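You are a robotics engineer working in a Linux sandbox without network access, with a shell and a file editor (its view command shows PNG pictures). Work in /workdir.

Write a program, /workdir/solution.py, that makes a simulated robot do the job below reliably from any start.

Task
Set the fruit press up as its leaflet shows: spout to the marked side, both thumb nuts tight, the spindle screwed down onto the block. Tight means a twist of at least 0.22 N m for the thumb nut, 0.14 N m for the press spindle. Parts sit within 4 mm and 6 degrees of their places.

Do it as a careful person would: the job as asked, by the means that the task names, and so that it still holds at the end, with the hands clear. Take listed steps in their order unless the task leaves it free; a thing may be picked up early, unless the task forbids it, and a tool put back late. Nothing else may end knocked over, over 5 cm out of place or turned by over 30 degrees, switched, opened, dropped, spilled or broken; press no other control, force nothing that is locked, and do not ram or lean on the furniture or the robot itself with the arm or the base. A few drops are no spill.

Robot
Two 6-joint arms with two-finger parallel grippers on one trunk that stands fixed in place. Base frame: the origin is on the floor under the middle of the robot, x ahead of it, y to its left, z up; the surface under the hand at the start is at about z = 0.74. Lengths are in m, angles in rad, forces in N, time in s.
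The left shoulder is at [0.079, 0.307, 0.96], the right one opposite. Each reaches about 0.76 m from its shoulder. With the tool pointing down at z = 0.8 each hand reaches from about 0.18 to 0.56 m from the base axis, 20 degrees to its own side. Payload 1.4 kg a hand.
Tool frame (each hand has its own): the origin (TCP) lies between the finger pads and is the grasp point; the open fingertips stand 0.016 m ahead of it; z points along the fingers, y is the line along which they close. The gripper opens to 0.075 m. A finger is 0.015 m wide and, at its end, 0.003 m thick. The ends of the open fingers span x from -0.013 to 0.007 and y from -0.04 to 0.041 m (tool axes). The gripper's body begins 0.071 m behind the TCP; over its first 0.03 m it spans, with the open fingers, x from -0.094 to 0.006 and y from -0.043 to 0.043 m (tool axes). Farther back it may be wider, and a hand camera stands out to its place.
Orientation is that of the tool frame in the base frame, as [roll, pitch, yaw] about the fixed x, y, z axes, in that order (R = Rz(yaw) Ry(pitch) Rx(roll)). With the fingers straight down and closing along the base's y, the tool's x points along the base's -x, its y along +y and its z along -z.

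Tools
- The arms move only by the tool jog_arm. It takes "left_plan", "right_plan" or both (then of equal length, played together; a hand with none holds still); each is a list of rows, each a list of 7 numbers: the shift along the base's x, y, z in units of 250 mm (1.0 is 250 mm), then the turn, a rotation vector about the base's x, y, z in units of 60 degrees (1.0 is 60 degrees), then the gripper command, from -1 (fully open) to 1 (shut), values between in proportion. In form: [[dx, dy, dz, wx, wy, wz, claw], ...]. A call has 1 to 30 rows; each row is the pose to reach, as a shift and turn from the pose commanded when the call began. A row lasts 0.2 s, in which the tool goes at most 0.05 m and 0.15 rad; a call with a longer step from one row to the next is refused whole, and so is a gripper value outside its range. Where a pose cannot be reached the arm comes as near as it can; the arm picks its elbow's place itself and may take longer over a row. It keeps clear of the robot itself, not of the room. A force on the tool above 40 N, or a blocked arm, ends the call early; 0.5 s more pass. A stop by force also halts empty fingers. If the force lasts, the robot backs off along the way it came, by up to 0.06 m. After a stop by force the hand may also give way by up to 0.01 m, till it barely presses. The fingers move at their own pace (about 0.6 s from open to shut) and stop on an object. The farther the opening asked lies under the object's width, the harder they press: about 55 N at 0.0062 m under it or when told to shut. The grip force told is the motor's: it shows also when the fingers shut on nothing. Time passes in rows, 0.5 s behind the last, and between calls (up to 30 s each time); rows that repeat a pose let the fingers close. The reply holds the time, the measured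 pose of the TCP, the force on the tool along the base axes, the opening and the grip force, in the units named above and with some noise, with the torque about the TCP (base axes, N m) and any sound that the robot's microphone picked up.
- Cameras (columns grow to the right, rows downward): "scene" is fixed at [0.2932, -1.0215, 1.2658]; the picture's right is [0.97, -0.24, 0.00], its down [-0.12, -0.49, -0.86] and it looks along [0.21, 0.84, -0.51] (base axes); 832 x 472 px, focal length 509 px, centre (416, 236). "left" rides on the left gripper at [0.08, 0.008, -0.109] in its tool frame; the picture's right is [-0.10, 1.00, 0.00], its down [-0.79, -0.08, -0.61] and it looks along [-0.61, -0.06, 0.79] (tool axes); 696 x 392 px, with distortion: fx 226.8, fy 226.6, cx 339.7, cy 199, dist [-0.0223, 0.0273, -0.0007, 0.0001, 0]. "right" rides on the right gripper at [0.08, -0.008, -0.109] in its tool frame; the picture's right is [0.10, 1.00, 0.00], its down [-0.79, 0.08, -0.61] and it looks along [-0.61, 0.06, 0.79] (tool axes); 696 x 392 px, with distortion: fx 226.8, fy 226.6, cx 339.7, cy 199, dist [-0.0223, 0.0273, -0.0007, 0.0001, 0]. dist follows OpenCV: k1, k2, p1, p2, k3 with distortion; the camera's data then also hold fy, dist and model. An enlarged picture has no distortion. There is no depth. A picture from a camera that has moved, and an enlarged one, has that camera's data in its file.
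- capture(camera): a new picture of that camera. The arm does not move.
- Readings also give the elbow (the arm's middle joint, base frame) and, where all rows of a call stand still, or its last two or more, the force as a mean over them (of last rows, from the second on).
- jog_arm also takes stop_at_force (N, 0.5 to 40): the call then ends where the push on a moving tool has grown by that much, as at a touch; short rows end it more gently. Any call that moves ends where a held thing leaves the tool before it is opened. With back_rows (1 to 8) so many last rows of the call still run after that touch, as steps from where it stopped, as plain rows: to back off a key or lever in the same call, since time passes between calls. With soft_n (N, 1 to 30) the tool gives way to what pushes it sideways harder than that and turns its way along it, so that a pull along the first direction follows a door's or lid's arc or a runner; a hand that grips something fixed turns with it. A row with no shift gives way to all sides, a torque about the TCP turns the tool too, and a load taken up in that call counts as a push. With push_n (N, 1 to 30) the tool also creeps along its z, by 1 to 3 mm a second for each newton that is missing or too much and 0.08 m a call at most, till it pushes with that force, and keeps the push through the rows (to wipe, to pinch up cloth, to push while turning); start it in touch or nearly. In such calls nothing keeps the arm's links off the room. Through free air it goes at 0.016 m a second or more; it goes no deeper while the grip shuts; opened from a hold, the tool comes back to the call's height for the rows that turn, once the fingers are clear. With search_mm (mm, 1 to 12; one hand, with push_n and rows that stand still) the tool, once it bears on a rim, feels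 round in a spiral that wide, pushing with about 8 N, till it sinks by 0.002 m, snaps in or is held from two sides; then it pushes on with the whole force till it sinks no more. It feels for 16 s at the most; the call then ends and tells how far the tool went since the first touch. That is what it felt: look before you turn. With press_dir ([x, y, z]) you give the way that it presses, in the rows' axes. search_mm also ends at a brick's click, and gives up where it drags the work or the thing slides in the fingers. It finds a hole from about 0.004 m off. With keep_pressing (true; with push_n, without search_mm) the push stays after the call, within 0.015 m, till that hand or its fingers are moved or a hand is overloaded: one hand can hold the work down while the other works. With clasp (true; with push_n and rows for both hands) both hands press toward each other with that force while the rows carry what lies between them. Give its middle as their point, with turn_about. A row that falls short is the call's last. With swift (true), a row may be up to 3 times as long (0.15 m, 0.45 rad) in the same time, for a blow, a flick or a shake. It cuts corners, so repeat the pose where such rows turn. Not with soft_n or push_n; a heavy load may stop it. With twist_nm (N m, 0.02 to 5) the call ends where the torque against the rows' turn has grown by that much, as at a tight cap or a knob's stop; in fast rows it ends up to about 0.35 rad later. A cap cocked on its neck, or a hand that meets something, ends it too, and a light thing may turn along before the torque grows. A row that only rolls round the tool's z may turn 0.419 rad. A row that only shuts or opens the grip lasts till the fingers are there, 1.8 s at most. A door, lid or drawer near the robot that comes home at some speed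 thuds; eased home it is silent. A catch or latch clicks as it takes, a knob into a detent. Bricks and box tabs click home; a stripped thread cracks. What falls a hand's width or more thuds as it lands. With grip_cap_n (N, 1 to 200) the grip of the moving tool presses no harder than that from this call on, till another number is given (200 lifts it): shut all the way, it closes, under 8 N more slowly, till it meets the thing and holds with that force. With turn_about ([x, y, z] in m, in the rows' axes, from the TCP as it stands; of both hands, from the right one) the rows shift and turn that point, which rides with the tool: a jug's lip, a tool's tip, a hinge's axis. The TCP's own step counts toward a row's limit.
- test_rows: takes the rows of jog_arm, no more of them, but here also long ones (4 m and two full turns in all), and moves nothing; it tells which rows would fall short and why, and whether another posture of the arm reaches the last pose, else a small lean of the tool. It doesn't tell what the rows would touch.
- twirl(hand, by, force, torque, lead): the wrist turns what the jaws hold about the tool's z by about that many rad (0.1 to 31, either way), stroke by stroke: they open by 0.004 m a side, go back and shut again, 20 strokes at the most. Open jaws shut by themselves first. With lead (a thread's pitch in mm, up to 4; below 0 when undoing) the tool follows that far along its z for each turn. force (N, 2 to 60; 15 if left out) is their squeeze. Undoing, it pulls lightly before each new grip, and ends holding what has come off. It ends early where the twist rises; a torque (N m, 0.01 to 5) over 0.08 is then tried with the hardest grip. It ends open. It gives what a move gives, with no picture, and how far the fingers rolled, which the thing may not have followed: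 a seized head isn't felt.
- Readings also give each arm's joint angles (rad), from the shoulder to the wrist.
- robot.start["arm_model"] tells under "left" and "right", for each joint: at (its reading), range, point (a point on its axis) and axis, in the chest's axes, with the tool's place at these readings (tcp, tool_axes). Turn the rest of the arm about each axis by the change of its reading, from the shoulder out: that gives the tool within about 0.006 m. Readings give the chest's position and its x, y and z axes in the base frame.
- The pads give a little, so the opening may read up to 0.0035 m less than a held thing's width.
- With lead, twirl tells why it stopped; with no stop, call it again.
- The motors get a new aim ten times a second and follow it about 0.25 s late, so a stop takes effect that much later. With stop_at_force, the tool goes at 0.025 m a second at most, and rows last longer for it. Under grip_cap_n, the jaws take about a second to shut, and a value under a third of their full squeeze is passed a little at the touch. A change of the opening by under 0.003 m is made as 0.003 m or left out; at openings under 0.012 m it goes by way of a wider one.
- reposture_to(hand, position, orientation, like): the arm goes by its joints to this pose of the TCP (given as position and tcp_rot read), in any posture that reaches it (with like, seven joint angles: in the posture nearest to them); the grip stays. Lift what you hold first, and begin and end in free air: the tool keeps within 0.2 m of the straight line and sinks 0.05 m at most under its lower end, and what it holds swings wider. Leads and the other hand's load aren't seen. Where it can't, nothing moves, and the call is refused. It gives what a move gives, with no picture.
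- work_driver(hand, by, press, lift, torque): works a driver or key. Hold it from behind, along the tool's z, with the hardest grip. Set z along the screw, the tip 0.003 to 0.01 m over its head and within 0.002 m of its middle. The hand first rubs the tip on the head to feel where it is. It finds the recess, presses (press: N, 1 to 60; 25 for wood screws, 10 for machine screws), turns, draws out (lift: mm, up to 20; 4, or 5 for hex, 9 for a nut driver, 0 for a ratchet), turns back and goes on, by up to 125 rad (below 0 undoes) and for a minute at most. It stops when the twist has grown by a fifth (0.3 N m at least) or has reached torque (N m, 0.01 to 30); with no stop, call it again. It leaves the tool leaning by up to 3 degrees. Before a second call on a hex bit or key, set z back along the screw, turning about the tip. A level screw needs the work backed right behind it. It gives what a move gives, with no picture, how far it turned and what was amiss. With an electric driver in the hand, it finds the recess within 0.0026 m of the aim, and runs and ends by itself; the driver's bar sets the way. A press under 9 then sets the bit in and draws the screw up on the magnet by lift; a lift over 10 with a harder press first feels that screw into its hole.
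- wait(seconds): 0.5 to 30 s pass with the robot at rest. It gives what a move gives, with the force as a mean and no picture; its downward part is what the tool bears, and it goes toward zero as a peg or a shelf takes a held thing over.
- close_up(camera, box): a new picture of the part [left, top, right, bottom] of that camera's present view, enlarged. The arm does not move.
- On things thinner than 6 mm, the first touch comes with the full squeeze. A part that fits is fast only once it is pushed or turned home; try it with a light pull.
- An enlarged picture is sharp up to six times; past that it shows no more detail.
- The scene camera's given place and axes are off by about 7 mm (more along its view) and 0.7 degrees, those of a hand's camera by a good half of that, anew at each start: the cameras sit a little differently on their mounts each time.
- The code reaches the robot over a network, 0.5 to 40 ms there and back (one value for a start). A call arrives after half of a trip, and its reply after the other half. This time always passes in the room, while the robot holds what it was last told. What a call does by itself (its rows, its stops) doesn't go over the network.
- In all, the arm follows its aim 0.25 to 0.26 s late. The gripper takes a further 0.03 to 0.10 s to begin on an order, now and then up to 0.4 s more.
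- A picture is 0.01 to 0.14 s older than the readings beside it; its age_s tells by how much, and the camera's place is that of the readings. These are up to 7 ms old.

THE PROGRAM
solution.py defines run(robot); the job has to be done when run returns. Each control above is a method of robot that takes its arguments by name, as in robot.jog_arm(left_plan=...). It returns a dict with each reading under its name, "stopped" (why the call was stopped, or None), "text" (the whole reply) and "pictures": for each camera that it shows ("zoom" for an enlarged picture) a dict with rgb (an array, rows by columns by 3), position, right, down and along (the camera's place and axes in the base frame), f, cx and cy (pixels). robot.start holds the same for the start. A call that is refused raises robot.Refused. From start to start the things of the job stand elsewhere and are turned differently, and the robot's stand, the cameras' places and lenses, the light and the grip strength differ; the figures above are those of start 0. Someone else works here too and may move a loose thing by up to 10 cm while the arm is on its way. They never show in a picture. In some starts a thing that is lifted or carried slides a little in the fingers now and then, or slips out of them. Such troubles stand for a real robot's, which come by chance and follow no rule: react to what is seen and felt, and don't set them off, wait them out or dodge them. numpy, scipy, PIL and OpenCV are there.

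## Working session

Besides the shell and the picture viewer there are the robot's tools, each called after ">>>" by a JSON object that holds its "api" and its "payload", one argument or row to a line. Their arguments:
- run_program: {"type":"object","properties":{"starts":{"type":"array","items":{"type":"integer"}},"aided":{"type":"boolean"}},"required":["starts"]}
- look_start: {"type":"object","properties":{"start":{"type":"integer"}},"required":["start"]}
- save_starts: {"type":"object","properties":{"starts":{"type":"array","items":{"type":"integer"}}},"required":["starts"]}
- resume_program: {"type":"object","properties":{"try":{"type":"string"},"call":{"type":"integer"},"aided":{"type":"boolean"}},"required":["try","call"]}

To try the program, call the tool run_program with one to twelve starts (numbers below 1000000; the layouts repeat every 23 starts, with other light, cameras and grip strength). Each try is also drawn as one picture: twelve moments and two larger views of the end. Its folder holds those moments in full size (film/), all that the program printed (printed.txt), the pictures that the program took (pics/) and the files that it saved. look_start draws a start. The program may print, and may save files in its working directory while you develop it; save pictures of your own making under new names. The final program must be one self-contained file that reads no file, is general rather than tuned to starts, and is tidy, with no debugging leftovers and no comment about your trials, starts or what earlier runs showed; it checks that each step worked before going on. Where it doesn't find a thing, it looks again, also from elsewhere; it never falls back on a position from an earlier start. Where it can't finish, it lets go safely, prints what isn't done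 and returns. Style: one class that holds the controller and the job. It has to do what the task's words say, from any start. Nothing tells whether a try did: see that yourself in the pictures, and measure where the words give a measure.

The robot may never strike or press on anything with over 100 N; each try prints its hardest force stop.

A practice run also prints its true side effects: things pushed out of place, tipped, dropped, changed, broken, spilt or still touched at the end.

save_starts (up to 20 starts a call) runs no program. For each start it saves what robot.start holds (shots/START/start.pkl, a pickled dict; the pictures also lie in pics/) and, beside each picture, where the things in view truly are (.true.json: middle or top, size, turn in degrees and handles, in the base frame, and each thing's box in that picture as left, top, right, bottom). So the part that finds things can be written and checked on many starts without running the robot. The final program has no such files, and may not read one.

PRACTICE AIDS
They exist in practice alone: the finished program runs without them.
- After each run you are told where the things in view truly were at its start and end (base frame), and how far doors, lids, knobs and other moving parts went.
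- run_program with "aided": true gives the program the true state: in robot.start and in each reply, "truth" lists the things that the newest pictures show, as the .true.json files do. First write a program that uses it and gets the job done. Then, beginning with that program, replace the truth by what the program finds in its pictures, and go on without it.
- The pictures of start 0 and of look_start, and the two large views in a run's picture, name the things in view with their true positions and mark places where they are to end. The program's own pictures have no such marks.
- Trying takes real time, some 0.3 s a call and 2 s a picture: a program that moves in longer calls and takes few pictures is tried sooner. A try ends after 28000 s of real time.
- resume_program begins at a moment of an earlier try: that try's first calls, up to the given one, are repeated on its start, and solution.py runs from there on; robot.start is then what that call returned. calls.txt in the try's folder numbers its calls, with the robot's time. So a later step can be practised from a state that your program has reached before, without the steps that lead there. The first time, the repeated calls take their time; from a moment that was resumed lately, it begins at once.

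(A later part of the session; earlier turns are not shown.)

```bash
cd /workdir; diff -r /tmp/src_bak16 src
```

```text
diff -r /tmp/src_bak16/d_vision.py src/d_vision.py
147a148,154
> def leaning(picture, form, upright, bodies):
>     """Matches a thing that may have fallen against another. So free a match counts for less."""
>     doubt = carried(spread(0.008, 0.008, 0.2, 0.1), -upright[:3, :3] @ np.ravel(form["middle"]))
>     pose, covariance, score = seek(picture, form, upright, doubt, bodies, 0.02, 16, SURE + 0.1)
>     return pose, covariance, score - 0.1
> 
> 
diff -r /tmp/src_bak16/e_grips.py src/e_grips.py
10c10
< WELL_IN = 0.013  # from this depth on, a seat guides its part
---
> SPIRAL = shift(*np.r_[0, np.linspace(0.0018, 0.003, 7)] * [np.cos(2.4 * np.arange(8)), np.sin(2.4 * np.arange(8))])
82c82,86
<     """How a part is handled: its grips, the turns that leave it alike, what it sits on, where, and how deep in."""
---
>     """How a part is handled: its grips, the turns that leave it alike, what it sits on, where, and how deep in.
> 
>     Its seat holds it at its pegs, and guides it from a certain depth on. Each row of the search is lined up anew,
>     and has the places to try in turn. Care weighs the arm's stance at the seat.
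>     """
86c90
<                 spare=1.0, roll=0.4)
---
>                 pegs=[(0, 0, 0)], guided=0.013, search=SPIRAL[None], care=1, spare=1.0, roll=0.4)
109a114,115
> PARTS["beam"].update(pegs=[(-POST_X, 0, 0), (POST_X, 0, 0)], guided=0.022, care=2,
>                      search=np.vstack([turn("z", np.array([0, 0.02, -0.02])), SPIRAL[1:5]])[:, None])
diff -r /tmp/src_bak16/g_sight.py src/g_sight.py
133c133,134
<         doubt = spread(0.6 * reach, 0.002 + 0.03 * lean, max(lean, 0.08 * (name == "spindle")), spin)
---
>         tipped = name == "spindle" or 0.08 < lean_of(guess) < 0.7
>         doubt = spread(0.6 * reach, 0.002 + 0.03 * lean, max(lean, 0.08 * tipped), spin)
150,151c151,152
<         doubt = carried(spread(0.003, 0.003, 0.006, 0.006), frame[:3, 3] - picture["pose"][:3, 3])
<         bodies = self.screens(hand, "frame")
---
>         lever, bodies = frame[:3, 3] - picture["pose"][:3, 3], self.screens(hand, "frame")
>         doubt, blind = (carried(spread(0.003, 0.003, 0.006, yaw), lever) for yaw in (0.006, 0.02))
154c155
<         return (frame @ inv(seen), covariance) if score > 0.45 else (EYE, doubt)
---
>         return (frame @ inv(seen), covariance) if score > 0.45 else (EYE, blind)
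diff -r /tmp/src_bak16/h_find.py src/h_find.py
49a50,51
>                 if name in self.lost and 0.3 < score < SURE:
>                     pose, _, score = max(*fits, leaning(picture, form, pose, bodies), key=lambda fit: fit[2])
diff -r /tmp/src_bak16/i_move.py src/i_move.py
35c35
<         return costs
---
>         return part["care"] * costs
93c93
<         if np.min(puts, (0, 1))[part["penalties"] < 0.15].min() < 2.5:
---
>         if np.min(puts, (0, 1))[part["penalties"] < 0.15].min() < 2.5 * part["care"]:
221,222c221,223
<         self.glide(hand, shift(z=LIFT) @ goal, 0.25)
<         self.settle(hand, shift(z=LIFT) @ goal, 0.003)
---
>         if not self.draw_out(hand):
>             self.glide(hand, shift(z=LIFT) @ goal, 0.25)
>             self.settle(hand, shift(z=LIFT) @ goal, 0.003)
264c265
<         """How deep the held part is in its seat."""
---
>         """How deep the held part is in its seat, at each of its pegs."""
266,267c267,288
<         away = (self.tool(hand) @ pose - self.seat_of(name))[:3, 3]
<         return PARTS[name]["depth"] - away[2] if norm(away[:2]) < 0.012 else -np.inf
---
>         part = PARTS[name]
>         away = apply(self.tool(hand) @ pose, part["pegs"])[:, None] - apply(self.seat_of(name), part["pegs"])
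>         return np.where(norm(away[..., :2], axis=2) < 0.012, part["depth"] - away[..., 2], -np.inf).max(1)
> 
>     def guided(self, hand):
>         """Whether the held part is so far in its seat that it can't miss it any more."""
>         return self.sunk(hand).min() > PARTS[self.held[hand][0]]["guided"]
> 
>     def draw_out(self, hand):
>         """Lifts the held part out of its seat, if it is there. The beam is levelled first, as it jams aslant."""
>         name, pose = self.held[hand]
>         tool, depth = self.tool(hand), self.sunk(hand).max()
>         if depth < -0.005:
>             return False
>         if name == "beam":
>             pose = tool @ pose
>             rise = POST_X * abs(pose[2, 0])
>             tool = self.tool_for(hand, shift(*pose[:3, 3]) @ shift(z=rise) @ turn("z", yaw_of(pose)))
>             self.glide(hand, tool, 0.15)
>             depth = max(depth - 2 * rise, 0)
>         self.settle(hand, shift(z=depth + HOVER) @ tool, 0.002)
>         return True
270,272c291,292
<         """Takes a laden hand to a tool pose. A part that is still in its seat is first drawn straight out."""
<         if self.sunk(hand) > 0:
<             self.settle(hand, shift(z=self.sunk(hand) + HOVER) @ self.tool(hand), 0.002)
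---
>         """Takes a laden hand to a tool pose."""
>         self.draw_out(hand)
328,329c348,349
<     def lower(self, hand, seat, start):
<         """Lowers the held part into its seat, and tries round about if it catches. Tells whether it sank."""
---
>     def lower(self, hand, aims, start):
>         """Lowers the held part into its seat, at one aim after the other if it catches. Tells whether it sank."""
331c351
<             return (inv(seat) @ self.tool(hand) @ self.held[hand][1])[2, 3]
---
>             return (self.tool(hand) @ self.held[hand][1] - aims[0])[2, 3]
337,338c357
<         for attempt, radius in enumerate([0, *np.linspace(0.0018, 0.003, 7)]):
<             aim = seat @ shift(radius * np.cos(2.4 * attempt), radius * np.sin(2.4 * attempt))
---
>         for attempt, aim in enumerate(aims):
346,347c365,366
<                 self.note("miss", self.held[hand][0], gap(self.tool(hand) @ self.held[hand][1], seat))
<                 pressing = lead() - free > (0.03 if self.sunk(hand) > WELL_IN else 0.01)
---
>                 self.note("miss", self.held[hand][0], gap(self.tool(hand) @ self.held[hand][1], aims[0]))
>                 pressing = lead() - free > (0.03 if self.guided(hand) else 0.01)
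350c369
<             if height() < 0.0035 or self.sunk(hand) > WELL_IN:
---
>             if height() < 0.0035 or self.guided(hand):
363,364c382,388
<         self.line_up(hand, shift(z=depth + 0.004) @ seat, eyes, path)
<         if not self.lower(hand, seat, depth + 0.004):
---
>         for aims in seat @ PARTS[name]["search"]:
>             self.line_up(hand, shift(z=depth + 0.004) @ aims[0], eyes, path)
>             if self.lower(hand, aims, depth + 0.004):
>                 break
>             self.relax(hand)
>             self.draw_out(hand)
>         else:
416c440
<             if self.sunk(hand) < WELL_IN:
---
>             if not self.guided(hand):
```

```bash
cd /workdir; wc -l src/*; cat src/i_move.py
```

```text
   219 src/a_geometry.py
    88 src/b_parts.py
   149 src/c_arm.py
   244 src/d_vision.py
   132 src/e_grips.py
   220 src/f_hands.py
   175 src/g_sight.py
   175 src/h_find.py
   478 src/i_move.py
   109 src/k_screw.py
    46 src/m_job.py
     2 src/z_run.py
  2037 total
    # Planning the moves of parts.

    def stance_costs(self, hand, part, poses, rise):
        """What it costs to stand at each grip of a part in each pose, to back off and to rise from there."""
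        tools = poses[:, None] @ part["grips"]
        stages = np.array([tools, tools @ shift(z=-RUN_UP / 2), tools @ shift(z=-RUN_UP), shift(z=rise) @ tools])
        joints = self.joints_for(hand, stages)
        free = slack(joints).min(0)
        level = abs(tools[..., 2, 1]) < part["roll"]
        costs = np.where((free > 0.03 * part["spare"]) & level, 0.15 / (abs(free) + 0.05), np.inf)
        index = np.nonzero(np.isfinite(costs))
        if len(index[0]):
            bodies = self.arm(hand, joints[(slice(None), *index)], part["gape"])[BARE_ARM]
            rooms = clearance(bodies, self.things(part["name"]), TABLE_Z - 0.003)
            room = np.minimum(rooms.min(0), rooms[2] - 0.006)
            costs[index] += np.where(room > 0.0025 * part["spare"], 0.005 / (abs(room) + 1e-9), np.inf)
            costs[index] += 0.3 * (1 + tools[index][:, 2, 2])
        return costs + part["penalties"] / 2

    def seat_costs(self, hand, part, seats):
        """The stance costs at a seat, for grips that also leave a straight way between it and free air."""
        part = dict(part, spare=min(part["spare"], 0.7))
        costs = self.stance_costs(hand, part, seats, part["depth"] + HOVER)
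        costs[:, part["penalties"] >= ROUGH] = np.inf
        index = np.nonzero(np.isfinite(costs))
        if len(index[0]):
            offsets = EXITS @ self.bench[:3, :3].T + [0, 0, part["depth"] + HOVER]
            poses = rigid(np.eye(3), offsets)[:, :, None] @ seats[index[0]]
            joints = self.joints_for(hand, poses @ part["grips"][index[1]])
            bodies = self.arm(hand, joints, part["gape"])[BARE_ARM] + [(SHAPES[part["name"]], poses)]
            rooms = np.where(slack(joints) > 0.03 * part["spare"], clearance(bodies, self.things(part["name"])), 0)
            room = np.where(rooms > MARGIN, np.minimum.accumulate(rooms, axis=1), 0).max((0, 1))
            costs[index] += np.where(room > 0.006 * part["spare"], 0.004 / (abs(room) + 1e-9), np.inf)
            costs[index] += np.clip(40 * (STIFF_ELBOW - joints[0, 0, :, 2]), 0, 2.5)
        return part["care"] * costs

    def seat_of(self, name):
        """Where a part belongs: on the frame's axes, drawn halfway to the middle of the part that it sits on."""
        part, frame = PARTS[name], self.places["frame"]
        below = (inv(frame) @ self.places[part["on"]])[:2, 3]
        return frame @ shift(*(below if name == "spindle" else below / 2)) @ part["at"]

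    def free_spots(self, name, rest, count):
        """Those of so many random spots on the table where a part could be put down to rest in this pose."""
        x, y, spin = self.random.uniform((-0.42, -0.24, -PI), (0.42, 0.12, PI), (count, 3)).T
        spots = self.bench @ shift(x, y) @ turn("z", spin) @ rest
        above = np.array([spots, shift(z=0.08) @ spots])
        return spots[clearance([(SHAPES[name], above)], self.things(name), 0).min(0) > 0.03]

    def in_hand(self, hand):
        """How the held part is handled: by the one grip that it has, with less to spare."""
        name, pose = self.held[hand]
        return dict(PARTS[name], grips=inv(pose)[None], penalties=np.zeros(1), spare=0.2)

    def choose_grip(self, name, spare):
        """The hand and tool pose to take a part with: for its seat if that is easy, else for a stop on the table."""
        part, options = PARTS[name], []
        starts, seats = self.places[name] @ part["turns"], self.seat_of(name) @ part["seatings"]
        puts = {hand: self.seat_costs(hand, part, seats).min(0) for hand in SIDE}
        detour = DETOUR + np.clip(np.min(list(puts.values())) - 1, 0, 2 * DETOUR)
        for hand in SIDE:
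            totals = self.stance_costs(hand, dict(part, spare=spare), starts, LIFT) + np.minimum(puts[hand], detour)
            first, grip = np.unravel_index(np.argmin(totals), totals.shape)
            options.append((totals[first, grip], hand, starts[first] @ part["grips"][grip]))
        cost, hand, tool = min(options, key=lambda option: option[0])
        self.note("plan", name, (cost, hand, tool, tool, True))
        return (hand, tool) if np.isfinite(cost) else None

    def choose_tow(self):
        """The hand and tool pose to hook the beam with, the pull, and where that will swing the beam to."""
        part, options = dict(PARTS["beam"], spare=TOWING["spare"]), []
        for hand, length in product(SIDE, (0.045, 0.06, 0.075, 0.09)):
            beam = max(self.places["beam"] @ EITHER_WAY, key=lambda way: (way - shoulder(hand))[:3, 3] @ way[:3, 1])
            pulls = rigid(np.eye(3), np.outer([0, -length / 2, -length], beam[:3, 1]))
            stances = self.stance_costs(hand, TOWING, pulls @ beam, RUN_UP).max(0)
            for x in HOOK_SPOTS:
                costs = np.where(abs(TOWING["grips"][:, 0, 3] - x) < 0.009, stances, np.inf)
                pivot, drawn = shift(0.6 * x - 0.12 * np.sign(x)), length - np.array([length / 2, 0.005, 0.015])
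                swept = beam @ pivot @ turn("z", drawn / (pivot[0, 3] - x)) @ inv(pivot)
                room = clearance([(SHAPES["beam"], swept)], self.things("beam"), 0).min()
                if np.isfinite(costs.min()) and room > 0:
                    takes = [self.stance_costs(side, part, swept[-1] @ EITHER_WAY, LIFT).min() for side in SIDE]
                    far = norm((swept[-1] - shoulder(hand))[:2, 3])
                    cost = costs.min() + min(*takes, 6) + 30 * far - 200 * min(room, 0.015)
                    options.append((cost, hand, beam @ TOWING["grips"][np.argmin(costs)], pulls[-1], swept[-1]))
        self.note("tows", len(options), min((o[:2] for o in options), default=None))
        return min(options, key=lambda option: option[0])[1:] if options else None

    def choose_draw(self):
        """The hand and tool pose to draw the frame nearer with, if the beam's seat is far and there is room."""
        part, options = PARTS["beam"], []
        puts = [self.seat_costs(hand, part, self.seat_of("beam") @ part["seatings"]) for hand in SIDE]
        if np.min(puts, (0, 1))[part["penalties"] < 0.15].min() < 2.5 * part["care"]:
            return None
        ends = self.bench @ shift(y=[0, -DRAW])
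        for hand in SIDE:
            for cost, grip in zip(self.stance_costs(hand, DRAWING, ends, 0.01).max(0), DRAWING["grips"]):
                post = shift(apply(grip, PINCH)[0, 0])
                swept = ends[1] @ post @ turn("z", np.array([0, -0.5, -1]) * DRAW / (2 * post[0, 3])) @ inv(post)
                if np.isfinite(cost) and clearance([(SHAPES["frame"], swept)], self.things("frame"), 0).min() > 0.005:
                    options.append((cost, hand, ends[0] @ grip))
        self.note("draws", len(options), min((o[:2] for o in options), default=None))
        return min(options, key=lambda option: option[0])[1:] if options else None

    def choose_stop(self, hand):
        """The cost and the pose of the best stop on the table for a new grip. Half the search is near the best."""
        hold = self.in_hand(hand)
        name, part, regrips = hold["name"], PARTS[hold["name"]], []
        on_side = name == "block" and hold["grips"][0, 2, 2] > -0.3
        spots = self.free_spots(name, RESTING[name][int(on_side)], 5000)
        for side in SIDE:
            puts = np.minimum(self.seat_costs(side, part, self.seat_of(name) @ part["seatings"]).min(0), 3 * DETOUR)
            good = np.argsort(puts)[:60]
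            regrips.append((side, dict(part, grips=part["grips"][good], penalties=part["penalties"][good]), puts[good]))
        cost, stop, centre = np.inf, None, None
        for count in range(min(len(spots), 600)):
            if count > 160 and cost < DETOUR + 2:
                break
            near = count % 2 and count > 60 and stop is not None
            index = np.argmin(norm(gap(centre, spots) * [1, 1, 0, 0, 0, 0.1], axis=1)) if near else 0
            spot, spots = spots[index], np.delete(spots, index, 0)
            ways = spot @ part["turns"]
            drops = self.stance_costs(hand, hold, ways, LIFT)[:, 0] + 1
            if drops.min() + 1 < cost:
                again = min((self.stance_costs(side, some, ways, LIFT) + puts).min() for side, some, puts in regrips)
                if drops.min() + again < cost:
                    cost, stop, centre = drops.min() + again, ways[np.argmin(drops)], spot
        return cost, stop

    def choose_end(self, hand):
        """Where the held part goes next, and whether that is its seat or a stop on the table."""
        hold = self.in_hand(hand)
        seats = self.seat_of(hold["name"]) @ (FINE_WAYS if len(hold["seatings"]) > 2 else hold["seatings"])
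        costs = self.seat_costs(hand, hold, seats)[:, 0]
        options = [(costs.min(), seats[np.argmin(costs)], True)]
        if costs.min() > DETOUR + 1:
            options.append((*self.choose_stop(hand), False))
        cost, end, final = min(options, key=lambda option: option[0])
        if np.isinf(cost):
            raise InterruptedError(f"there is no place for the {hold['name']}")
        self.note("plan", hold["name"], (cost, hand, end @ hold["grips"][0], end, final))
        return end, final

    # Moving parts.

    def holder(self, name):
        return next((hand for hand, load in self.held.items() if load and load[0] == name), None)

    def close_in(self, part, hand, goal):
        """Brings open jaws round a part, following the part if it stands a little off. Gives the tool's pose."""
        name = part["name"]
        self.park(OTHER[hand])
        self.worker, self.gape[hand] = hand, part["gape"]
        if not self.travel(hand, self.joints_for(hand, goal @ shift(z=-RUN_UP))):
            raise InterruptedError(f"no way to the {name}")
        for back in (0.025, 0):
            before = self.places[name]
            found = self.look(hand, name)
            spin = 0 if len(part["turns"]) > 2 else gap(before, self.places[name])[5]
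            if not found or abs(spin) > 0.25:
                raise InterruptedError(f"the {name} is not where it was")
            goal = shift(*self.places[name][:3, 3]) @ turn("z", spin) @ shift(*-before[:3, 3]) @ goal
            self.glide(hand, goal @ shift(z=-back), 0.3)
        self.settle(hand, goal)
        return goal

    def tow(self, hand, goal, pull, end):
        """Hooks the shut fingers behind the beam and draws it nearer. It and its neighbours are to be found anew."""
        goal = self.close_in(TOWING, hand, goal)
        self.note("towing", self.tool(hand)[:3, 3])
        for step in blend(goal, pull @ goal, 7)[1:]:
            self.glide(hand, step, 0.2)
        self.note("towed", self.tool(hand)[:3, 3], self.reading[hand + "_contact_force"], end[:3, 3], np.degrees(yaw_of(end)))
        self.places["beam"] = end
        self.play(hand, self.paced(hand, self.joints(hand) - np.outer([0, 0.2], np.eye(6)[1]), 0.3))
        self.jaws(hand, FULL_GAPE)
        self.park(hand)
        towed = [(SHAPES["beam"], end)]
        for name in ("beam", "rest", *THREADS):
            if name in self.places and clearance([(SHAPES[name], self.places[name])], towed, 0) < 0.02:
                self.lost[name] = self.places.pop(name)

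    def draw(self, hand, goal):
        """Grips a post of the bare frame and draws it nearer, as far as it follows."""
        self.gape[hand] = DRAWING["gape"]
        try:
            self.park(OTHER[hand])
            if not self.travel(hand, self.joints_for(hand, goal @ shift(z=-RUN_UP))):
                raise InterruptedError("no way to the post")
            self.glide(hand, goal, 0.3)
            self.settle(hand, goal, 0.002)
            if not 0.01 < self.jaws(hand, 0, grip_cap_n=200) < 0.022:
                raise InterruptedError("the fingers missed the post")
            for pulled in np.outer(np.linspace(0, DRAW, 9)[1:], -self.bench[:3, 1]):
                self.glide(hand, shift(*pulled) @ goal, 0.2)
                self.places["frame"] = shift(*(self.tool(hand) - goal)[:2, 3]) @ self.bench
                self.note("drawn", mm(gap(goal, self.tool(hand))), self.reading[hand + "_contact_force"], self.reading[hand + "_grip_width"])
        except InterruptedError as mishap:
            print(f"Leaving the frame where it is: {mishap}")
        self.insist(self.back_off, hand)
        self.insist(self.park, hand)

    def take(self, name):
        """Grips a part and lifts it. A beam that lies too far for that is towed nearer instead."""
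        part, choice = PARTS[name], self.choose_grip(name, TOWING["spare"] if name == "beam" else 1.0)
        towing = self.choose_tow() if name == "beam" and not choice else None
        if towing:
            return self.tow(*towing)
        choice = choice or self.choose_grip(name, 0.6)
        if not choice:
            raise RuntimeError(f"no hand can reach the {name}")
        hand = choice[0]
        goal = self.close_in(part, *choice)
        width = self.jaws(hand, 0, grip_cap_n=200)
        self.note("took", hand, name, width)
        if not part["widths"].min() / 4 < width < part["widths"].max() + 0.008:
            raise InterruptedError(f"the fingers missed the {name}")
        self.pickup = goal, self.places.pop(name)
        gripped = squeezed(name, inv(self.tool(hand)) @ self.pickup[1])
        self.held[hand], self.aims[hand] = (name, gripped), self.read_pose(hand)
        if not self.draw_out(hand):
            self.glide(hand, shift(z=LIFT) @ goal, 0.25)
            self.settle(hand, shift(z=LIFT) @ goal, 0.003)
        seen = self.spot_load(hand)
        if seen is not None:
            self.held[hand] = (name, inv(self.tool(hand)) @ seen)
            if (apply(self.held[hand][1] @ inv(gripped), PINCH) - PINCH)[0, 2] > 0.0045:
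                self.put_back(hand)
                raise InterruptedError(f"the {name} slid toward the fingertips")

    def spot_load(self, hand):
        """Where the held part is seen to be, or None. The second look allows for its having slid and drooped."""
        name, pose = self.held[hand]
        tool, bodies = self.tool(hand), self.screens(hand, name)
        for slop, slid in ((1, 0), (2.5, 0.007)):
            guess = tool @ shift(z=slid) @ pose
            doubt = carried(slop ** 2 * spread(0.002, 0.002, 0.04, 0.04), guess[:3, 3] - apply(tool, PINCH)[0])
            picture = self.close_look(hand, name, guess)
            seen, _, score = seek(picture, SHAPES[name], guess, doubt, bodies, 0.008 * slop, int(4 * slop ** 2))
            self.note("hold", hand, name, guess, seen, score)
            if convincing(name, score):
                return seen
        return None

    def check_hold(self, hand):
        """Looks how a part lies in the fingers. Tells whether it was made out there."""
        seen = self.spot_load(hand)
        if seen is not None:
            self.held_at(hand, seen)
        return seen is not None

    def held_at(self, hand, seen):
        """Takes over where the held part is seen to be. One that has shifted much needs a new plan."""
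        name, pose = self.held[hand]
        moved = gap(self.tool(hand) @ pose, seen)
        self.held[hand] = (name, inv(self.tool(hand)) @ seen)
        if norm(moved[:3]) > 0.015 or norm(moved[3:]) > 0.3:
            raise InterruptedError(f"the {name} has shifted in the fingers")

    def tool_for(self, hand, pose):
        """The tool pose that brings the held part to a pose."""
        return pose @ inv(self.held[hand][1])

    def sunk(self, hand):
        """How deep the held part is in its seat, at each of its pegs."""
        name, pose = self.held[hand]
        part = PARTS[name]
        away = apply(self.tool(hand) @ pose, part["pegs"])[:, None] - apply(self.seat_of(name), part["pegs"])
        return np.where(norm(away[..., :2], axis=2) < 0.012, part["depth"] - away[..., 2], -np.inf).max(1)

    def guided(self, hand):
        """Whether the held part is so far in its seat that it can't miss it any more."""
        return self.sunk(hand).min() > PARTS[self.held[hand][0]]["guided"]

    def draw_out(self, hand):
        """Lifts the held part out of its seat, if it is there. The beam is levelled first, as it jams aslant."""
        name, pose = self.held[hand]
        tool, depth = self.tool(hand), self.sunk(hand).max()
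        if depth < -0.005:
            return False
        if name == "beam":
            pose = tool @ pose
            rise = POST_X * abs(pose[2, 0])
            tool = self.tool_for(hand, shift(*pose[:3, 3]) @ shift(z=rise) @ turn("z", yaw_of(pose)))
            self.glide(hand, tool, 0.15)
            depth = max(depth - 2 * rise, 0)
        self.settle(hand, shift(z=depth + HOVER) @ tool, 0.002)
        return True

    def carry(self, hand, tool):
        """Takes a laden hand to a tool pose."""
        self.draw_out(hand)
        if not self.travel(hand, self.joints_for(hand, tool)):
            raise InterruptedError(f"there is no way for the {self.held[hand][0]}")

    def let_go(self, hand):
        name, pose = self.held[hand]
        self.relax(hand)
        tool = self.tool(hand)
        self.places[name], self.held[hand] = tool @ pose, None
        self.jaws(hand, PARTS[name]["gape"])
        self.glide(hand, tool @ shift(z=-RUN_UP), 0.3)

    def put_down(self, hand, spot):
        name = self.held[hand][0]
        self.carry(hand, self.tool_for(hand, shift(z=LIFT) @ spot))
        self.check_hold(hand)
        self.glide(hand, self.tool_for(hand, shift(z=0.01) @ spot), 0.2)
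        self.glide(hand, self.tool_for(hand, shift(z=-0.003) @ spot), 0.15)
        self.let_go(hand)
        self.places[name] = spot
        if not self.look(hand, name):
            raise InterruptedError(f"the {name} is not where it was put")

    def put_back(self, hand):
        """Lets a part go where it was taken, however it hangs in the fingers by now."""
        name, (tool, place) = self.held[hand][0], self.pickup
        self.carry(hand, shift(z=LIFT) @ tool)
        self.glide(hand, shift(z=0.003) @ tool, 0.15)
        self.let_go(hand)
        self.places[name] = place

    def watchers(self, hand, name, pose, eyes, beside=()):
        """Yields the working hand, and the other one both where it last looked from and at a new side."""
        watcher = OTHER[hand]
        yield from [hand, watcher] if eyes else [hand]
        if self.view(watcher, name, pose, [self.camera(hand)[:3, 3]] + eyes[-1:], beside, with_frame=True):
            eyes.append(self.camera(watcher)[:3, 3])
            yield watcher

    def line_up(self, hand, goal, eyes, beside):
        """Brings the held part to a pose at the frame, under the eyes of both cameras."""
        name = self.held[hand][0]
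        for _ in range(4):
            first = not eyes
            seen = self.gauge(name, self.tool(hand) @ self.held[hand][1], self.watchers(hand, name, goal, eyes, beside),
                              spread(0.003, 0.003, 0.04, 0.04))
            if seen is None:
                raise InterruptedError(f"the {name} can't be made out in the hand")
            self.held_at(hand, seen)
            miss = gap(seen, goal)
            self.note("miss", name, miss)
            if norm(miss[:2]) > 0.001 or abs(miss[2]) > 0.003 or norm(miss[3:]) > 0.02:
                self.settle(hand, self.tool_for(hand, goal), 0.0005)
            if norm(miss[:2]) < 0.002 and abs(miss[2]) < 0.005 and not first:
                return

    def lower(self, hand, aims, start):
        """Lowers the held part into its seat, at one aim after the other if it catches. Tells whether it sank."""
        def height():
            return (self.tool(hand) @ self.held[hand][1] - aims[0])[2, 3]

        def lead():
            return self.read_pose(hand)[2, 3] - self.aims[hand][2, 3]

        free, down = lead(), -0.003 if self.held[hand][0] in THREADS else 0.0012
        for attempt, aim in enumerate(aims):
            if attempt:
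                start = height() + 0.003
                self.relax(hand)
                self.settle(hand, self.tool_for(hand, shift(z=start) @ aim), 0.001)
            levels = np.r_[start - 0.003, start - 0.006, np.arange(start - 0.009, 0, -0.007), -0.001, -0.003, -0.003]
            for level in levels:
                self.glide(hand, self.tool_for(hand, shift(z=max(level, -0.003)) @ aim), 0.15)
                self.note("miss", self.held[hand][0], gap(self.tool(hand) @ self.held[hand][1], aims[0]))
                pressing = lead() - free > (0.03 if self.guided(hand) else 0.01)
                if height() < down or pressing and height() > level + 0.0035:
                    break
            if height() < 0.0035 or self.guided(hand):
                return True
            self.note("caught", height(), lead() - free)
        return False

    def insert(self, hand, seat):
        """Lines the held part up over its seat, lowers it in, lets go and checks where it sits."""
        name = self.held[hand][0]
        depth, eyes = PARTS[name]["depth"], []
        ends = self.tool_for(hand, shift(z=[depth + HOVER, 0]) @ seat)
        path = [body for joints in self.joints_for(hand, ends) for body in self.arm(hand, joints)[BARE_ARM]]
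        self.carry(hand, ends[0])
        self.check_hold(hand)
        for aims in seat @ PARTS[name]["search"]:
            self.line_up(hand, shift(z=depth + 0.004) @ aims[0], eyes, path)
            if self.lower(hand, aims, depth + 0.004):
                break
            self.relax(hand)
            self.draw_out(hand)
        else:
            raise InterruptedError(f"the {name} doesn't go in")
        if name not in ("beam", "spindle"):
            self.line_up(hand, seat if name in THREADS else shift(z=0.001) @ seat, eyes, path)
        self.note("miss", name, gap(self.tool(hand) @ self.held[hand][1], seat))
        self.let_go(hand)
        hands = self.watchers(hand, name, seat, eyes)
        seen = self.gauge(name, self.places[name], hands, spread(0.003, 0.003, 0.03, 0.04))
        self.note("seated", name, seen, seat)
        if seen is None:
            raise InterruptedError(f"the {name} is not in its seat")
        self.places[name] = seen

    def seated(self, name):
        """Whether a part was seen in its seat. A thread centres its part by itself, so there the eye may be laxer."""
        if name not in self.places:
            return False
        pose = inv(self.places["frame"] @ PARTS[name]["at"]) @ self.places[name]
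        ways = len(PARTS[name]["seatings"])
        askew = abs(wrap(yaw_of(pose), 2 * PI / ways)) if ways < 3 else 0
        play = 0.008 if name in THREADS else 0.0032
        return norm(pose[:2, 3]) < play and pose[2, 3] < 0.005 and max(lean_of(pose), askew) < 0.075

    def square(self, name):
        """Takes a seated part to be level and at its seat's height, which is surer than any picture."""
        pose = self.places[name]
        self.places[name] = shift(*pose[:2, 3], self.seat_of(name)[2, 3]) @ turn("z", yaw_of(pose))

    def back_off(self, hand):
        """Opens an empty hand and draws it back from whatever it is at."""
        self.relax(hand)
        self.jaws(hand, min(max(self.gape[hand], self.reading[hand + "_grip_width"] + 0.02), FULL_GAPE))
        ways = shift(z=0.01) @ self.tool(hand) @ shift(z=-np.linspace(0.01, RUN_UP, 5))
        ways = ways[slack(self.joints_for(hand, ways)) > 0.04]
        if len(ways):
            self.glide(hand, ways[-1], 0.3)

    def set_aside(self, hand):
        """Puts a held part on a free spot of the table, or else back."""
        hold = self.in_hand(hand)
        spots = np.vstack([self.free_spots(hold["name"], rest, 300) for rest in RESTING[hold["name"]]])
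        ways = np.vstack(spots[:, None] @ hold["turns"])
        costs = self.stance_costs(hand, hold, ways, LIFT)
        self.put_down(hand, ways[np.argmin(costs)]) if np.isfinite(costs.min()) else self.put_back(hand)

    def recover(self, name, mishaps):
        """Gets the hands free after a mishap and finds the part again, unless it is well held and free to move."""
        hand = self.holder(name)
        if hand:
            self.relax(hand)
            if not self.check_hold(hand) and self.reading[hand + "_grip_width"] < 0.0015:
                return self.lose(hand)
            if not self.guided(hand):
                return self.set_aside(hand) if mishaps % 3 == 0 else None
            self.let_go(hand)
        elif self.worker:
            self.back_off(self.worker)
        seat = self.seat_of(name)
        if name in self.lost and name not in self.places and norm((self.lost[name] - seat)[:2, 3]) < 0.015:
            self.places[name] = shift(*seat[:3, 3]) @ turn("z", yaw_of(self.lost[name]))
        if name in self.places and not self.inspect(name) and norm((self.lost[name] - seat)[:2, 3]) < 0.015:
            self.places[name] = self.lost[name]
            self.inspect(name, 0.15)

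    def install(self, name):
        """Brings a part to its seat, by way of the table where the first grip doesn't suit, and tightens it."""
        mishaps = recovered = 0
        for _ in range(40):
            try:
                if recovered < mishaps:
                    recovered = mishaps
                    self.recover(name, mishaps)
                if not self.holder(name) and name not in self.places:
                    self.worker = None
                    self.find(*(each for each in LOOKS if each == name or each in self.lost))
                    if name not in self.places:
                        raise RuntimeError(f"the {name} is not to be found")
                if self.seated(name):
                    return self.screw(name) if name in THREADS else self.square(name)
                hand = self.holder(name)
                if hand:
                    end, final = self.choose_end(hand)
                    self.insert(hand, end) if final else self.put_down(hand, end)
                else:
                    self.take(name)
            except InterruptedError as mishap:
                print(f"Trying again: {mishap}")
                mishaps += 1
                if mishaps > 12:
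                    break
        raise RuntimeError(f"the {name} didn't get to its place")
```

```bash
cd /workdir; cat src/e_grips.py; cat src/h_find.py
```

```text
# How the parts are gripped and where they go.

TILTS = np.radians([-30, -20, -10, 0, 10, 20, 30, 40, 45, 50])
ANY_WAY = turn("z", np.arange(24) * PI / 12)
FINE_WAYS = turn("z", np.arange(96) * PI / 48)
EITHER_WAY = turn("z", np.array([0, PI]))
ONE_WAY = EYE[None]
RUN_UP, LIFT, HOVER = 0.05, 0.035, 0.015
DRAW = 0.035  # how far a post is drawn where the frame stands at the end of the arms' reach
SPIRAL = shift(*np.r_[0, np.linspace(0.0018, 0.003, 7)] * [np.cos(2.4 * np.arange(8)), np.sin(2.4 * np.arange(8))])
HOOK_SPOTS = (-0.085, -0.065, -0.04, 0.04, 0.065, 0.085)
# Costs in planning: of a grip that only serves to fetch a part, and of a stop on the table for a new grip.
ROUGH, DETOUR = 1.5, 3.5
EXITS = unit(np.array([(0, 0, 1), (0, -0.6, 0.8), (0, -0.9, 0.4), (0, -1, 0)]))[:, None] * np.arange(9)[:, None] * 0.02


def grips(poses, width, penalty=0.0):
    """Tool poses in a part's axes, each with the width between the jaws and a cost."""
    return [(pose, width, penalty) for pose in poses]


def wall_grips(radius, z, bearings, width):
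    return [grip for bearing in np.radians(bearings) for side in (-1, 1)
            for grip in grips(turn("z", bearing) @ pinch((radius, 0, z), side * PI / 2, TILTS[2:]), width)]


def beam_grips():
    """Level grips across the beam, and grips that lean outward to fetch it from afar."""
    level = [grip for x in (-0.06, -0.045, -0.03, -0.015, 0, 0.02, 0.04)
             for grip in grips(pinch((x, 0, 0.012), 0, TILTS), 0.036, 300 * x * x)]
    leaning = []
    for x, lean in product((-0.06, -0.03, 0, 0.03, 0.06), np.radians([-12, -7, 7, 12])):
        poses = shift(x, 0, 0.008 + 0.03 * abs(lean)) @ turn("x", lean) @ pinch((0, 0, 0), 0, TILTS[1:8:2])
        leaning += grips(poses, 0.036, ROUGH + 8 * abs(lean) + 300 * x * x)
    return level + leaning


def towing_hooks():
    """Poses at which the shut fingers reach over the beam and down behind it, on the side of its y."""
    angles = np.radians([(skew, tilt, roll) for skew in range(-60, 61, 15)
                         for tilt, roll in ((30, 0), (40, 0), (50, 0), *product((40, 45, 50, 55), (-90, 90)))])
    poses = pinch((0, 0, 0), PI / 2 + angles[:, 0], angles[:, 1]) @ turn("z", angles[:, 2])
    poses = shift(z=0.004 - clearance(jaw_bodies(poses, 0), [], 0)) @ poses
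    hooks = []
    for x in HOOK_SPOTS:
        ways = shift(x, np.arange(0.026, 0.062, 0.002))[:, None] @ poses
        bodies = jaw_bodies(ways, 0) + [(ARM_SHAPES[6], ways), (CAMERA_SHAPE, ways @ camera_mount("left"))]
        free = clearance(bodies, [(SHAPES["beam"], EYE)], -1) > 0.005
        for index in np.flatnonzero(free.any(0)):
            pose = ways[np.argmax(free[:, index]), index]
            if abs(x - 0.025 * pose[0, 2]) < 0.095:
                hooks.append((pose, 0, abs(angles[index, 2])))
    return hooks


def post_grips():
    """Grips on the frame's posts from the near side, so low that a pull doesn't tip it."""
    return [grip for x, heading in product((-POST_X, POST_X), np.radians(range(60, 121, 15)))
            for grip in grips(pinch((x, 0, 0.07), heading, np.radians([60, 65])), 0.025)]


def spindle_grips():
    """Grips on the shank, and grips on the handle to fetch it from afar."""
    tilts = np.radians([-105, -90, -75, -60, -50, -40, 60, 70, 80, 90, 100, 110, 120, 130, 140])
    shank = shift(z=0.047) @ turn("z", np.radians([[75], [90], [105]])) @ pinch((0, 0, 0), 0, tilts)
    shank, handle = shank.reshape(-1, 4, 4), []
    for way, x, skew in product((0, PI), (-0.021, 0.021), (-0.4, 0, 0.4)):
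        place = shift(z=BAR_Z) @ turn("x", -PI / 2) @ turn("z", way) @ shift(x, 0, 0.003) @ turn("z", skew)
        handle += grips(place @ pinch((0, 0, 0), 0, TILTS[4:]), 0.013, ROUGH + 4 * abs(skew))
    return grips(shank, 0.012) + grips(shank @ shift(z=-0.002), 0.012, 0.8) + handle


def block_grips():
    """Grips from above. For a tumbled block: steep ones that tip it a quarter turn, and ones on its faces."""
    steep = [(0.018, 50, ROUGH), (0.024, -40, ROUGH), (0.013, -130, 3 * DETOUR), (0.007, 140, 3 * DETOUR)]
    faces = shift(z=0.0157) @ turn("x", np.array([-PI, PI]) / 2) @ pinch((0, 0, 0), 0, 0)
    return (grips(pinch((0, 0, 0.02), 0, TILTS), 0.048) + grips(faces, 0.031, 3 * DETOUR)
            + [(pinch((0, 0, z), 0, np.radians(tilt)), 0.048, penalty) for z, tilt, penalty in steep])


def handling(name, choices, turns, on, at, depth):
    """How a part is handled: its grips, the turns that leave it alike, what it sits on, where, and how deep in.

    Its seat holds it at its pegs, and guides it from a certain depth on. Each row of the search is lined up anew,
    and has the places to try in turn. Care weighs the arm's stance at the seat.
    """
    poses, widths, penalties = (np.array(column) for column in zip(*choices))
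    return dict(name=name, grips=poses, widths=widths, penalties=penalties, gape=min(widths.max() + 0.02, FULL_GAPE),
                turns=turns, seatings=ANY_WAY if name == "spindle" else turns, on=on, at=at, depth=depth,
                pegs=[(0, 0, 0)], guided=0.013, search=SPIRAL[None], care=1, spare=1.0, roll=0.4)


def squeezed(name, pose):
    """A part's pose in the tool's axes once the flat jaws have turned it to fit them."""
    by_handle = name == "spindle" and apply(inv(pose), PINCH)[0, 2] > 0.07
    by_faces = name == "block" and abs(pose[1, 2]) > 0.7
    for axis in (0, 2) if name == "beam" else (0,) if by_handle else (0, 1) if by_faces else (2,):
        spin = -np.arcsin(pose[1, axis]) * unit(np.cross(pose[:3, axis], (0, 1, 0)))
        pose = nudge(shift(*PINCH), np.r_[0, 0, 0, spin]) @ shift(*-PINCH) @ pose
    return pose


NUT_GRIPS = grips(pinch((0, 0, 0.0155), 0, TILTS), 0.033)
PARTS = {part["name"]: part for part in (
    handling("pan", wall_grips(0.0645, 0.0145, range(-60, 241, 15), 0.003), ONE_WAY, "frame", shift(z=0.026), 0.011),
    handling("basket", wall_grips(0.0476, 0.076, [0], 0.007), ANY_WAY, "pan", shift(z=0.03), 0.018),
    handling("plate", grips(pinch((0, 0, 0.0235), 0, TILTS), 0.025), ANY_WAY, "basket", shift(z=0.092), 0.023),
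    handling("block", block_grips(), ANY_WAY, "plate", shift(z=0.104), 0.016),
    handling("beam", beam_grips(), EITHER_WAY, "frame", shift(z=0.156), 0.034),
    handling("nut 1", NUT_GRIPS, ANY_WAY, "frame", shift(-POST_X, 0, 0.186), 0.006),
    handling("nut 2", NUT_GRIPS, ANY_WAY, "frame", shift(POST_X, 0, 0.186), 0.006),
    handling("spindle", spindle_grips(), EITHER_WAY, "beam", shift(z=0.148), 0.03),
)}
PARTS["beam"].update(pegs=[(-POST_X, 0, 0), (POST_X, 0, 0)], guided=0.022, care=2,
                     search=np.vstack([turn("z", np.array([0, 0.02, -0.02])), SPIRAL[1:5]])[:, None])
DRAWING = handling("frame", post_grips(), ONE_WAY, "frame", EYE, 0)
TOWING = dict(handling("beam", towing_hooks(), EITHER_WAY, "frame", EYE, 0), gape=0.0, spare=1.6, roll=1.0)

# How the threaded parts are turned: where to pinch them, how far down they run, the twist that counts as tight
# (with a margin for the joints' friction), the steps of the last turn, and the strokes' lengths in 5 degree units.
NUT_THREAD = dict(grip=0.017, deeper=0.004, ahead=0.01, travel=0.0087, pitch=0.0015, gape=0.053, twist=0.42,
                  step=0.055, steps=23, spans=(15, 18, 22, 26, 30))
SPINDLE_THREAD = dict(grip=BAR_Z, deeper=0.008, ahead=0, travel=0.012, pitch=0.003, gape=FULL_GAPE, twist=0.32,
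                      step=0.028, steps=18, spans=(21,))
THREADS = {"nut 1": NUT_THREAD, "nut 2": NUT_THREAD, "spindle": SPINDLE_THREAD}


def turning_grip(name, point, heading, tilt):
    """The tool pose for turning a part, set so that the slanted fingers reach as far past its axis as before it."""
    thread = THREADS[name]
    ahead = shift(x=thread["ahead"] * (np.asarray(tilt) - 0.5))
    return shift(*point) @ turn("z", heading) @ ahead @ pinch((0, 0, 0), 0, tilt) @ shift(z=thread["deeper"])
    # Finding.

    def spots(self, hand, picture, name):
        """Points over the table at which a picture shows a patch of a thing's colour."""
        tone, anchor, size, _ = LOOKS[name]
        eye, ground = picture["pose"][:3, 3], apply(self.bench, TABLE_MAP.reshape(-1, 3))
        for support, top in (("frame", BASE_TOP), ("rest", 0.0414)):
            if support in self.places and support != name:
                ground[distance(SHAPES[support], apply(inv(self.places[support]), ground) + [0, 0, 0.01]) < 0, 2] += top
        points = ground + [0, 0, apply(RESTING[name][0], anchor)[0, 2]]
        behind = eye + (points - eye) * ((ground[:, 2:] + 0.007 - eye[2]) / (points[:, 2:] - eye[2]))
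        pixels = project(picture, points)
        seen = in_view(picture, pixels)
        seen[seen] = ~blocked(self.screens(hand, name), eye, behind[seen], 0.005)
        if seen.sum() < 300:
            return []
        colours = sample(picture["features"], pixels.reshape(*TABLE_MAP.shape[:2], 2))
        seen, points = seen.reshape(colours.shape[:2]), points.reshape(colours.shape)
        return [points[cell] for cell in patches(colours - np.median(colours[seen], 0), seen, tone, size / CELL)]

    def fits_in(self, name, pose, *without):
        """Whether a thing could be at a pose: on the press or not inside another; the leaflet behind the press."""
        local = inv(self.bench) @ pose
        if name == "leaflet" and (abs(yaw_of(local)) > 0.6 or norm(local[:2, 3] - (0, 0.2)) > 0.24):
            return False
        return local[2, 3] > 0.1 or clearance([(SHAPES[name], pose)], self.things(name, *without), 0) > -0.009

    def claim(self, name, pose, score):
        """Takes a thing to stand at a pose, unless a better match is in the way. Worse ones in the way are dropped."""
        rivals = [other for other in self.scores if other in self.places and other != name]
        worse = [other for other in rivals if self.scores[other] < score]
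        if self.fits_in(name, pose, *worse):
            self.places[name], self.scores[name] = pose, score
            for other in worse:
                if not self.fits_in(other, self.places[other]):
                    del self.places[other]
                    self.scores[other] = LIKELY

    def scan(self, hand, names):
        """Looks for things in all that a hand's camera sees from where it is."""
        overview = self.picture(hand)
        for name in names:
            form, reach, bodies = SHAPES[name], 0.015 + 1.3 * LOOKS[name][2], self.screens(hand, name)
            for point in self.spots(hand, overview, name)[:3]:
                picture = self.picture(hand, point, 1.2 * form["radius"] + reach)
                doubt = spread(reach, 0.005, 0.05 if name == "spindle" else 0.01, 0.2)
                fits = [recognise(picture, form, standing(name, point, rest), doubt, bodies, reach)
                        for rest in RESTING[name][:None if name in self.lost else 1]]
                pose, _, score = max(fits, key=lambda fit: fit[2])
                if name in self.lost and 0.3 < score < SURE:
                    pose, _, score = max(*fits, leaning(picture, form, pose, bodies), key=lambda fit: fit[2])
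                share = shown(picture, form, pose, bodies)
                self.note("scan", hand, name, point, pose, score, share)
                if score > self.scores[name] and share > (0.45 if score > 0.85 else 0.55):
                    self.claim(name, pose, score)
                if self.scores[name] > SURE:
                    break

    def spot_frame(self, hand):
        """Looks for the frame with a camera that may point well off its readings. Tells whether it was seen."""
        for point in self.spots(hand, self.picture(hand), "frame")[:2]:
            picture = self.picture(hand, point + [0, 0, 0.05], 0.2)
            eye = picture["pose"][:3, 3]
            guesses = []
            for error in np.linspace(-0.2, 0.2, 7):
                tip = nudge(shift(*eye), np.r_[0, 0, 0, error * unit(np.cross(point - eye, (0, 0, 1)))]) @ shift(*-eye)
                ray = apply(tip, point)[0] - eye
                guesses.extend(inv(tip) @ standing("frame", eye + ray * (point - eye)[2] / min(ray[2], -0.05), EYE))
            bodies, doubt = self.screens(hand, "frame"), spread(0.05, 0.05, 0.06, 0.1)
            seen, covariance, score = recognise(picture, SHAPES["frame"], guesses, doubt, bodies, 0.06, 10)
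            share = shown(picture, SHAPES["frame"], seen, bodies)
            self.note("scan", hand, "frame", point, seen, score, share)
            if score > 0.6 and share > 0.7:
                self.places.setdefault("frame", shift(*seen[:2, 3], TABLE_Z) @ turn("z", yaw_of(seen)))
                self.add_sight(hand, picture, seen, covariance)
                return True
        return False

    def lookouts(self, hands=SIDE):
        """Takes the hands from one high outlook over the table to the next."""
        for base, lift, elbow in LOOKOUTS:
            for hand in hands:
                joints = np.array([base * SIDE[hand], lift, elbow, 1.5, 0, 0])
                if clearance(self.arm(hand, joints), self.obstacles(hand)) > 0.025 and self.travel(hand, joints):
                    yield hand

    def nearer_first(self, pose):
        return sorted(SIDE, key=lambda hand: norm((pose - shoulder(hand))[:2, 3]))

    def tour(self, poses):
        """Takes a hand's camera close to each of these places on the table."""
        for pose in poses:
            for hand in self.nearer_first(pose):
                self.park(OTHER[hand])
                if self.view(hand, "pan", shift(*pose[:2, 3], TABLE_Z)):
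                    yield hand

    def inspect(self, name, lean=0.006):
        """Takes a close look at a thing, from elsewhere if need be, and forgets its place unless it is there."""
        eyes = []
        near, far = self.nearer_first(self.places[name])
        for hand in (near, near, far):
            self.park(OTHER[hand])
            if self.view(hand, name, self.places[name], eyes):
                eyes.append(self.camera(hand)[:3, 3])
                if self.look(hand, name, 0.025, lean, True) and self.fits_in(name, self.places[name]):
                    return True
        self.lost[name] = self.places.pop(name)
        return False

    def find(self, *names):
        """Looks for things: where they were, from the outlooks, and from close by all over the table."""
        for hand in SIDE:
            self.park(hand)
        fence, self.fence = self.fence, (self.fence[0], TALLEST)
        grid = self.bench @ shift(*np.mgrid[-0.5:0.51:0.2, -0.2:0.25:0.22].reshape(2, -1))
        last = [self.lost[name] for name in names if name in self.lost and name not in self.places]
        try:
            for viewpoints in (self.tour(last), self.lookouts(), self.tour(grid), self.lookouts()):
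                missing = [name for name in names if name not in self.places]
                if not missing:
                    break
                self.scores = dict.fromkeys(missing, LIKELY)
                for hand in viewpoints:
                    self.scan(hand, [name for name in missing if self.scores[name] <= SURE])
                    if min(self.scores.values()) > SURE:
                        break
                for name in missing:
                    if name in self.places and name != "leaflet":
                        self.inspect(name)
        finally:
            self.fence = fence

    def review(self, names):
        """Checks from above that loose things still stand where they did, and finds those that don't."""
        unseen = [name for name in names if name in self.places]
        for hand in SIDE:
            self.park(hand)
        for _, hand in zip(range(4), self.lookouts()):
            for name in list(unseen):
                form, pose, bodies = SHAPES[name], self.places[name], self.screens(hand, name)
                camera = dict(self.lenses[hand], pose=self.camera(hand))
                camera["centre"] = np.array([camera["cx"], camera["cy"]])
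                if shown(camera, form, pose, bodies) > 0.6:
                    picture = self.close_look(hand, name, pose, 0.02)
                    score = seek(picture, form, pose, spread(0.008, 0.004, 0.01, 0.03), bodies, 0.02, 3, 0.5)[2]
                    self.note("review", hand, name, score)
                    if convincing(name, score):
                        unseen.remove(name)
            if not unseen:
                break
        for name in unseen:
            self.inspect(name)
        missing = [name for name in names if name not in self.places]
        if missing:
            self.find(*missing)

    def find_frame(self):
        """Finds the frame and its marked side, and learns the arms' errors from it."""
        for hand in SIDE:
            self.park(hand)
        for hand in SIDE:
            for _ in self.lookouts([hand]):
                self.find_fingers(hand)
                if self.spot_frame(hand):
                    break
            else:
                raise RuntimeError("the press frame is not to be seen")
            self.park(hand)
        self.fence = (0.22, TALLEST)
        for hand in SIDE:
            self.learn_arm(hand)
        if max(self.letterings, default=1) < 0.12:
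            self.places["frame"] = self.bench @ turn("z", PI)
        self.note("letters", np.round(self.letterings, 2))
```

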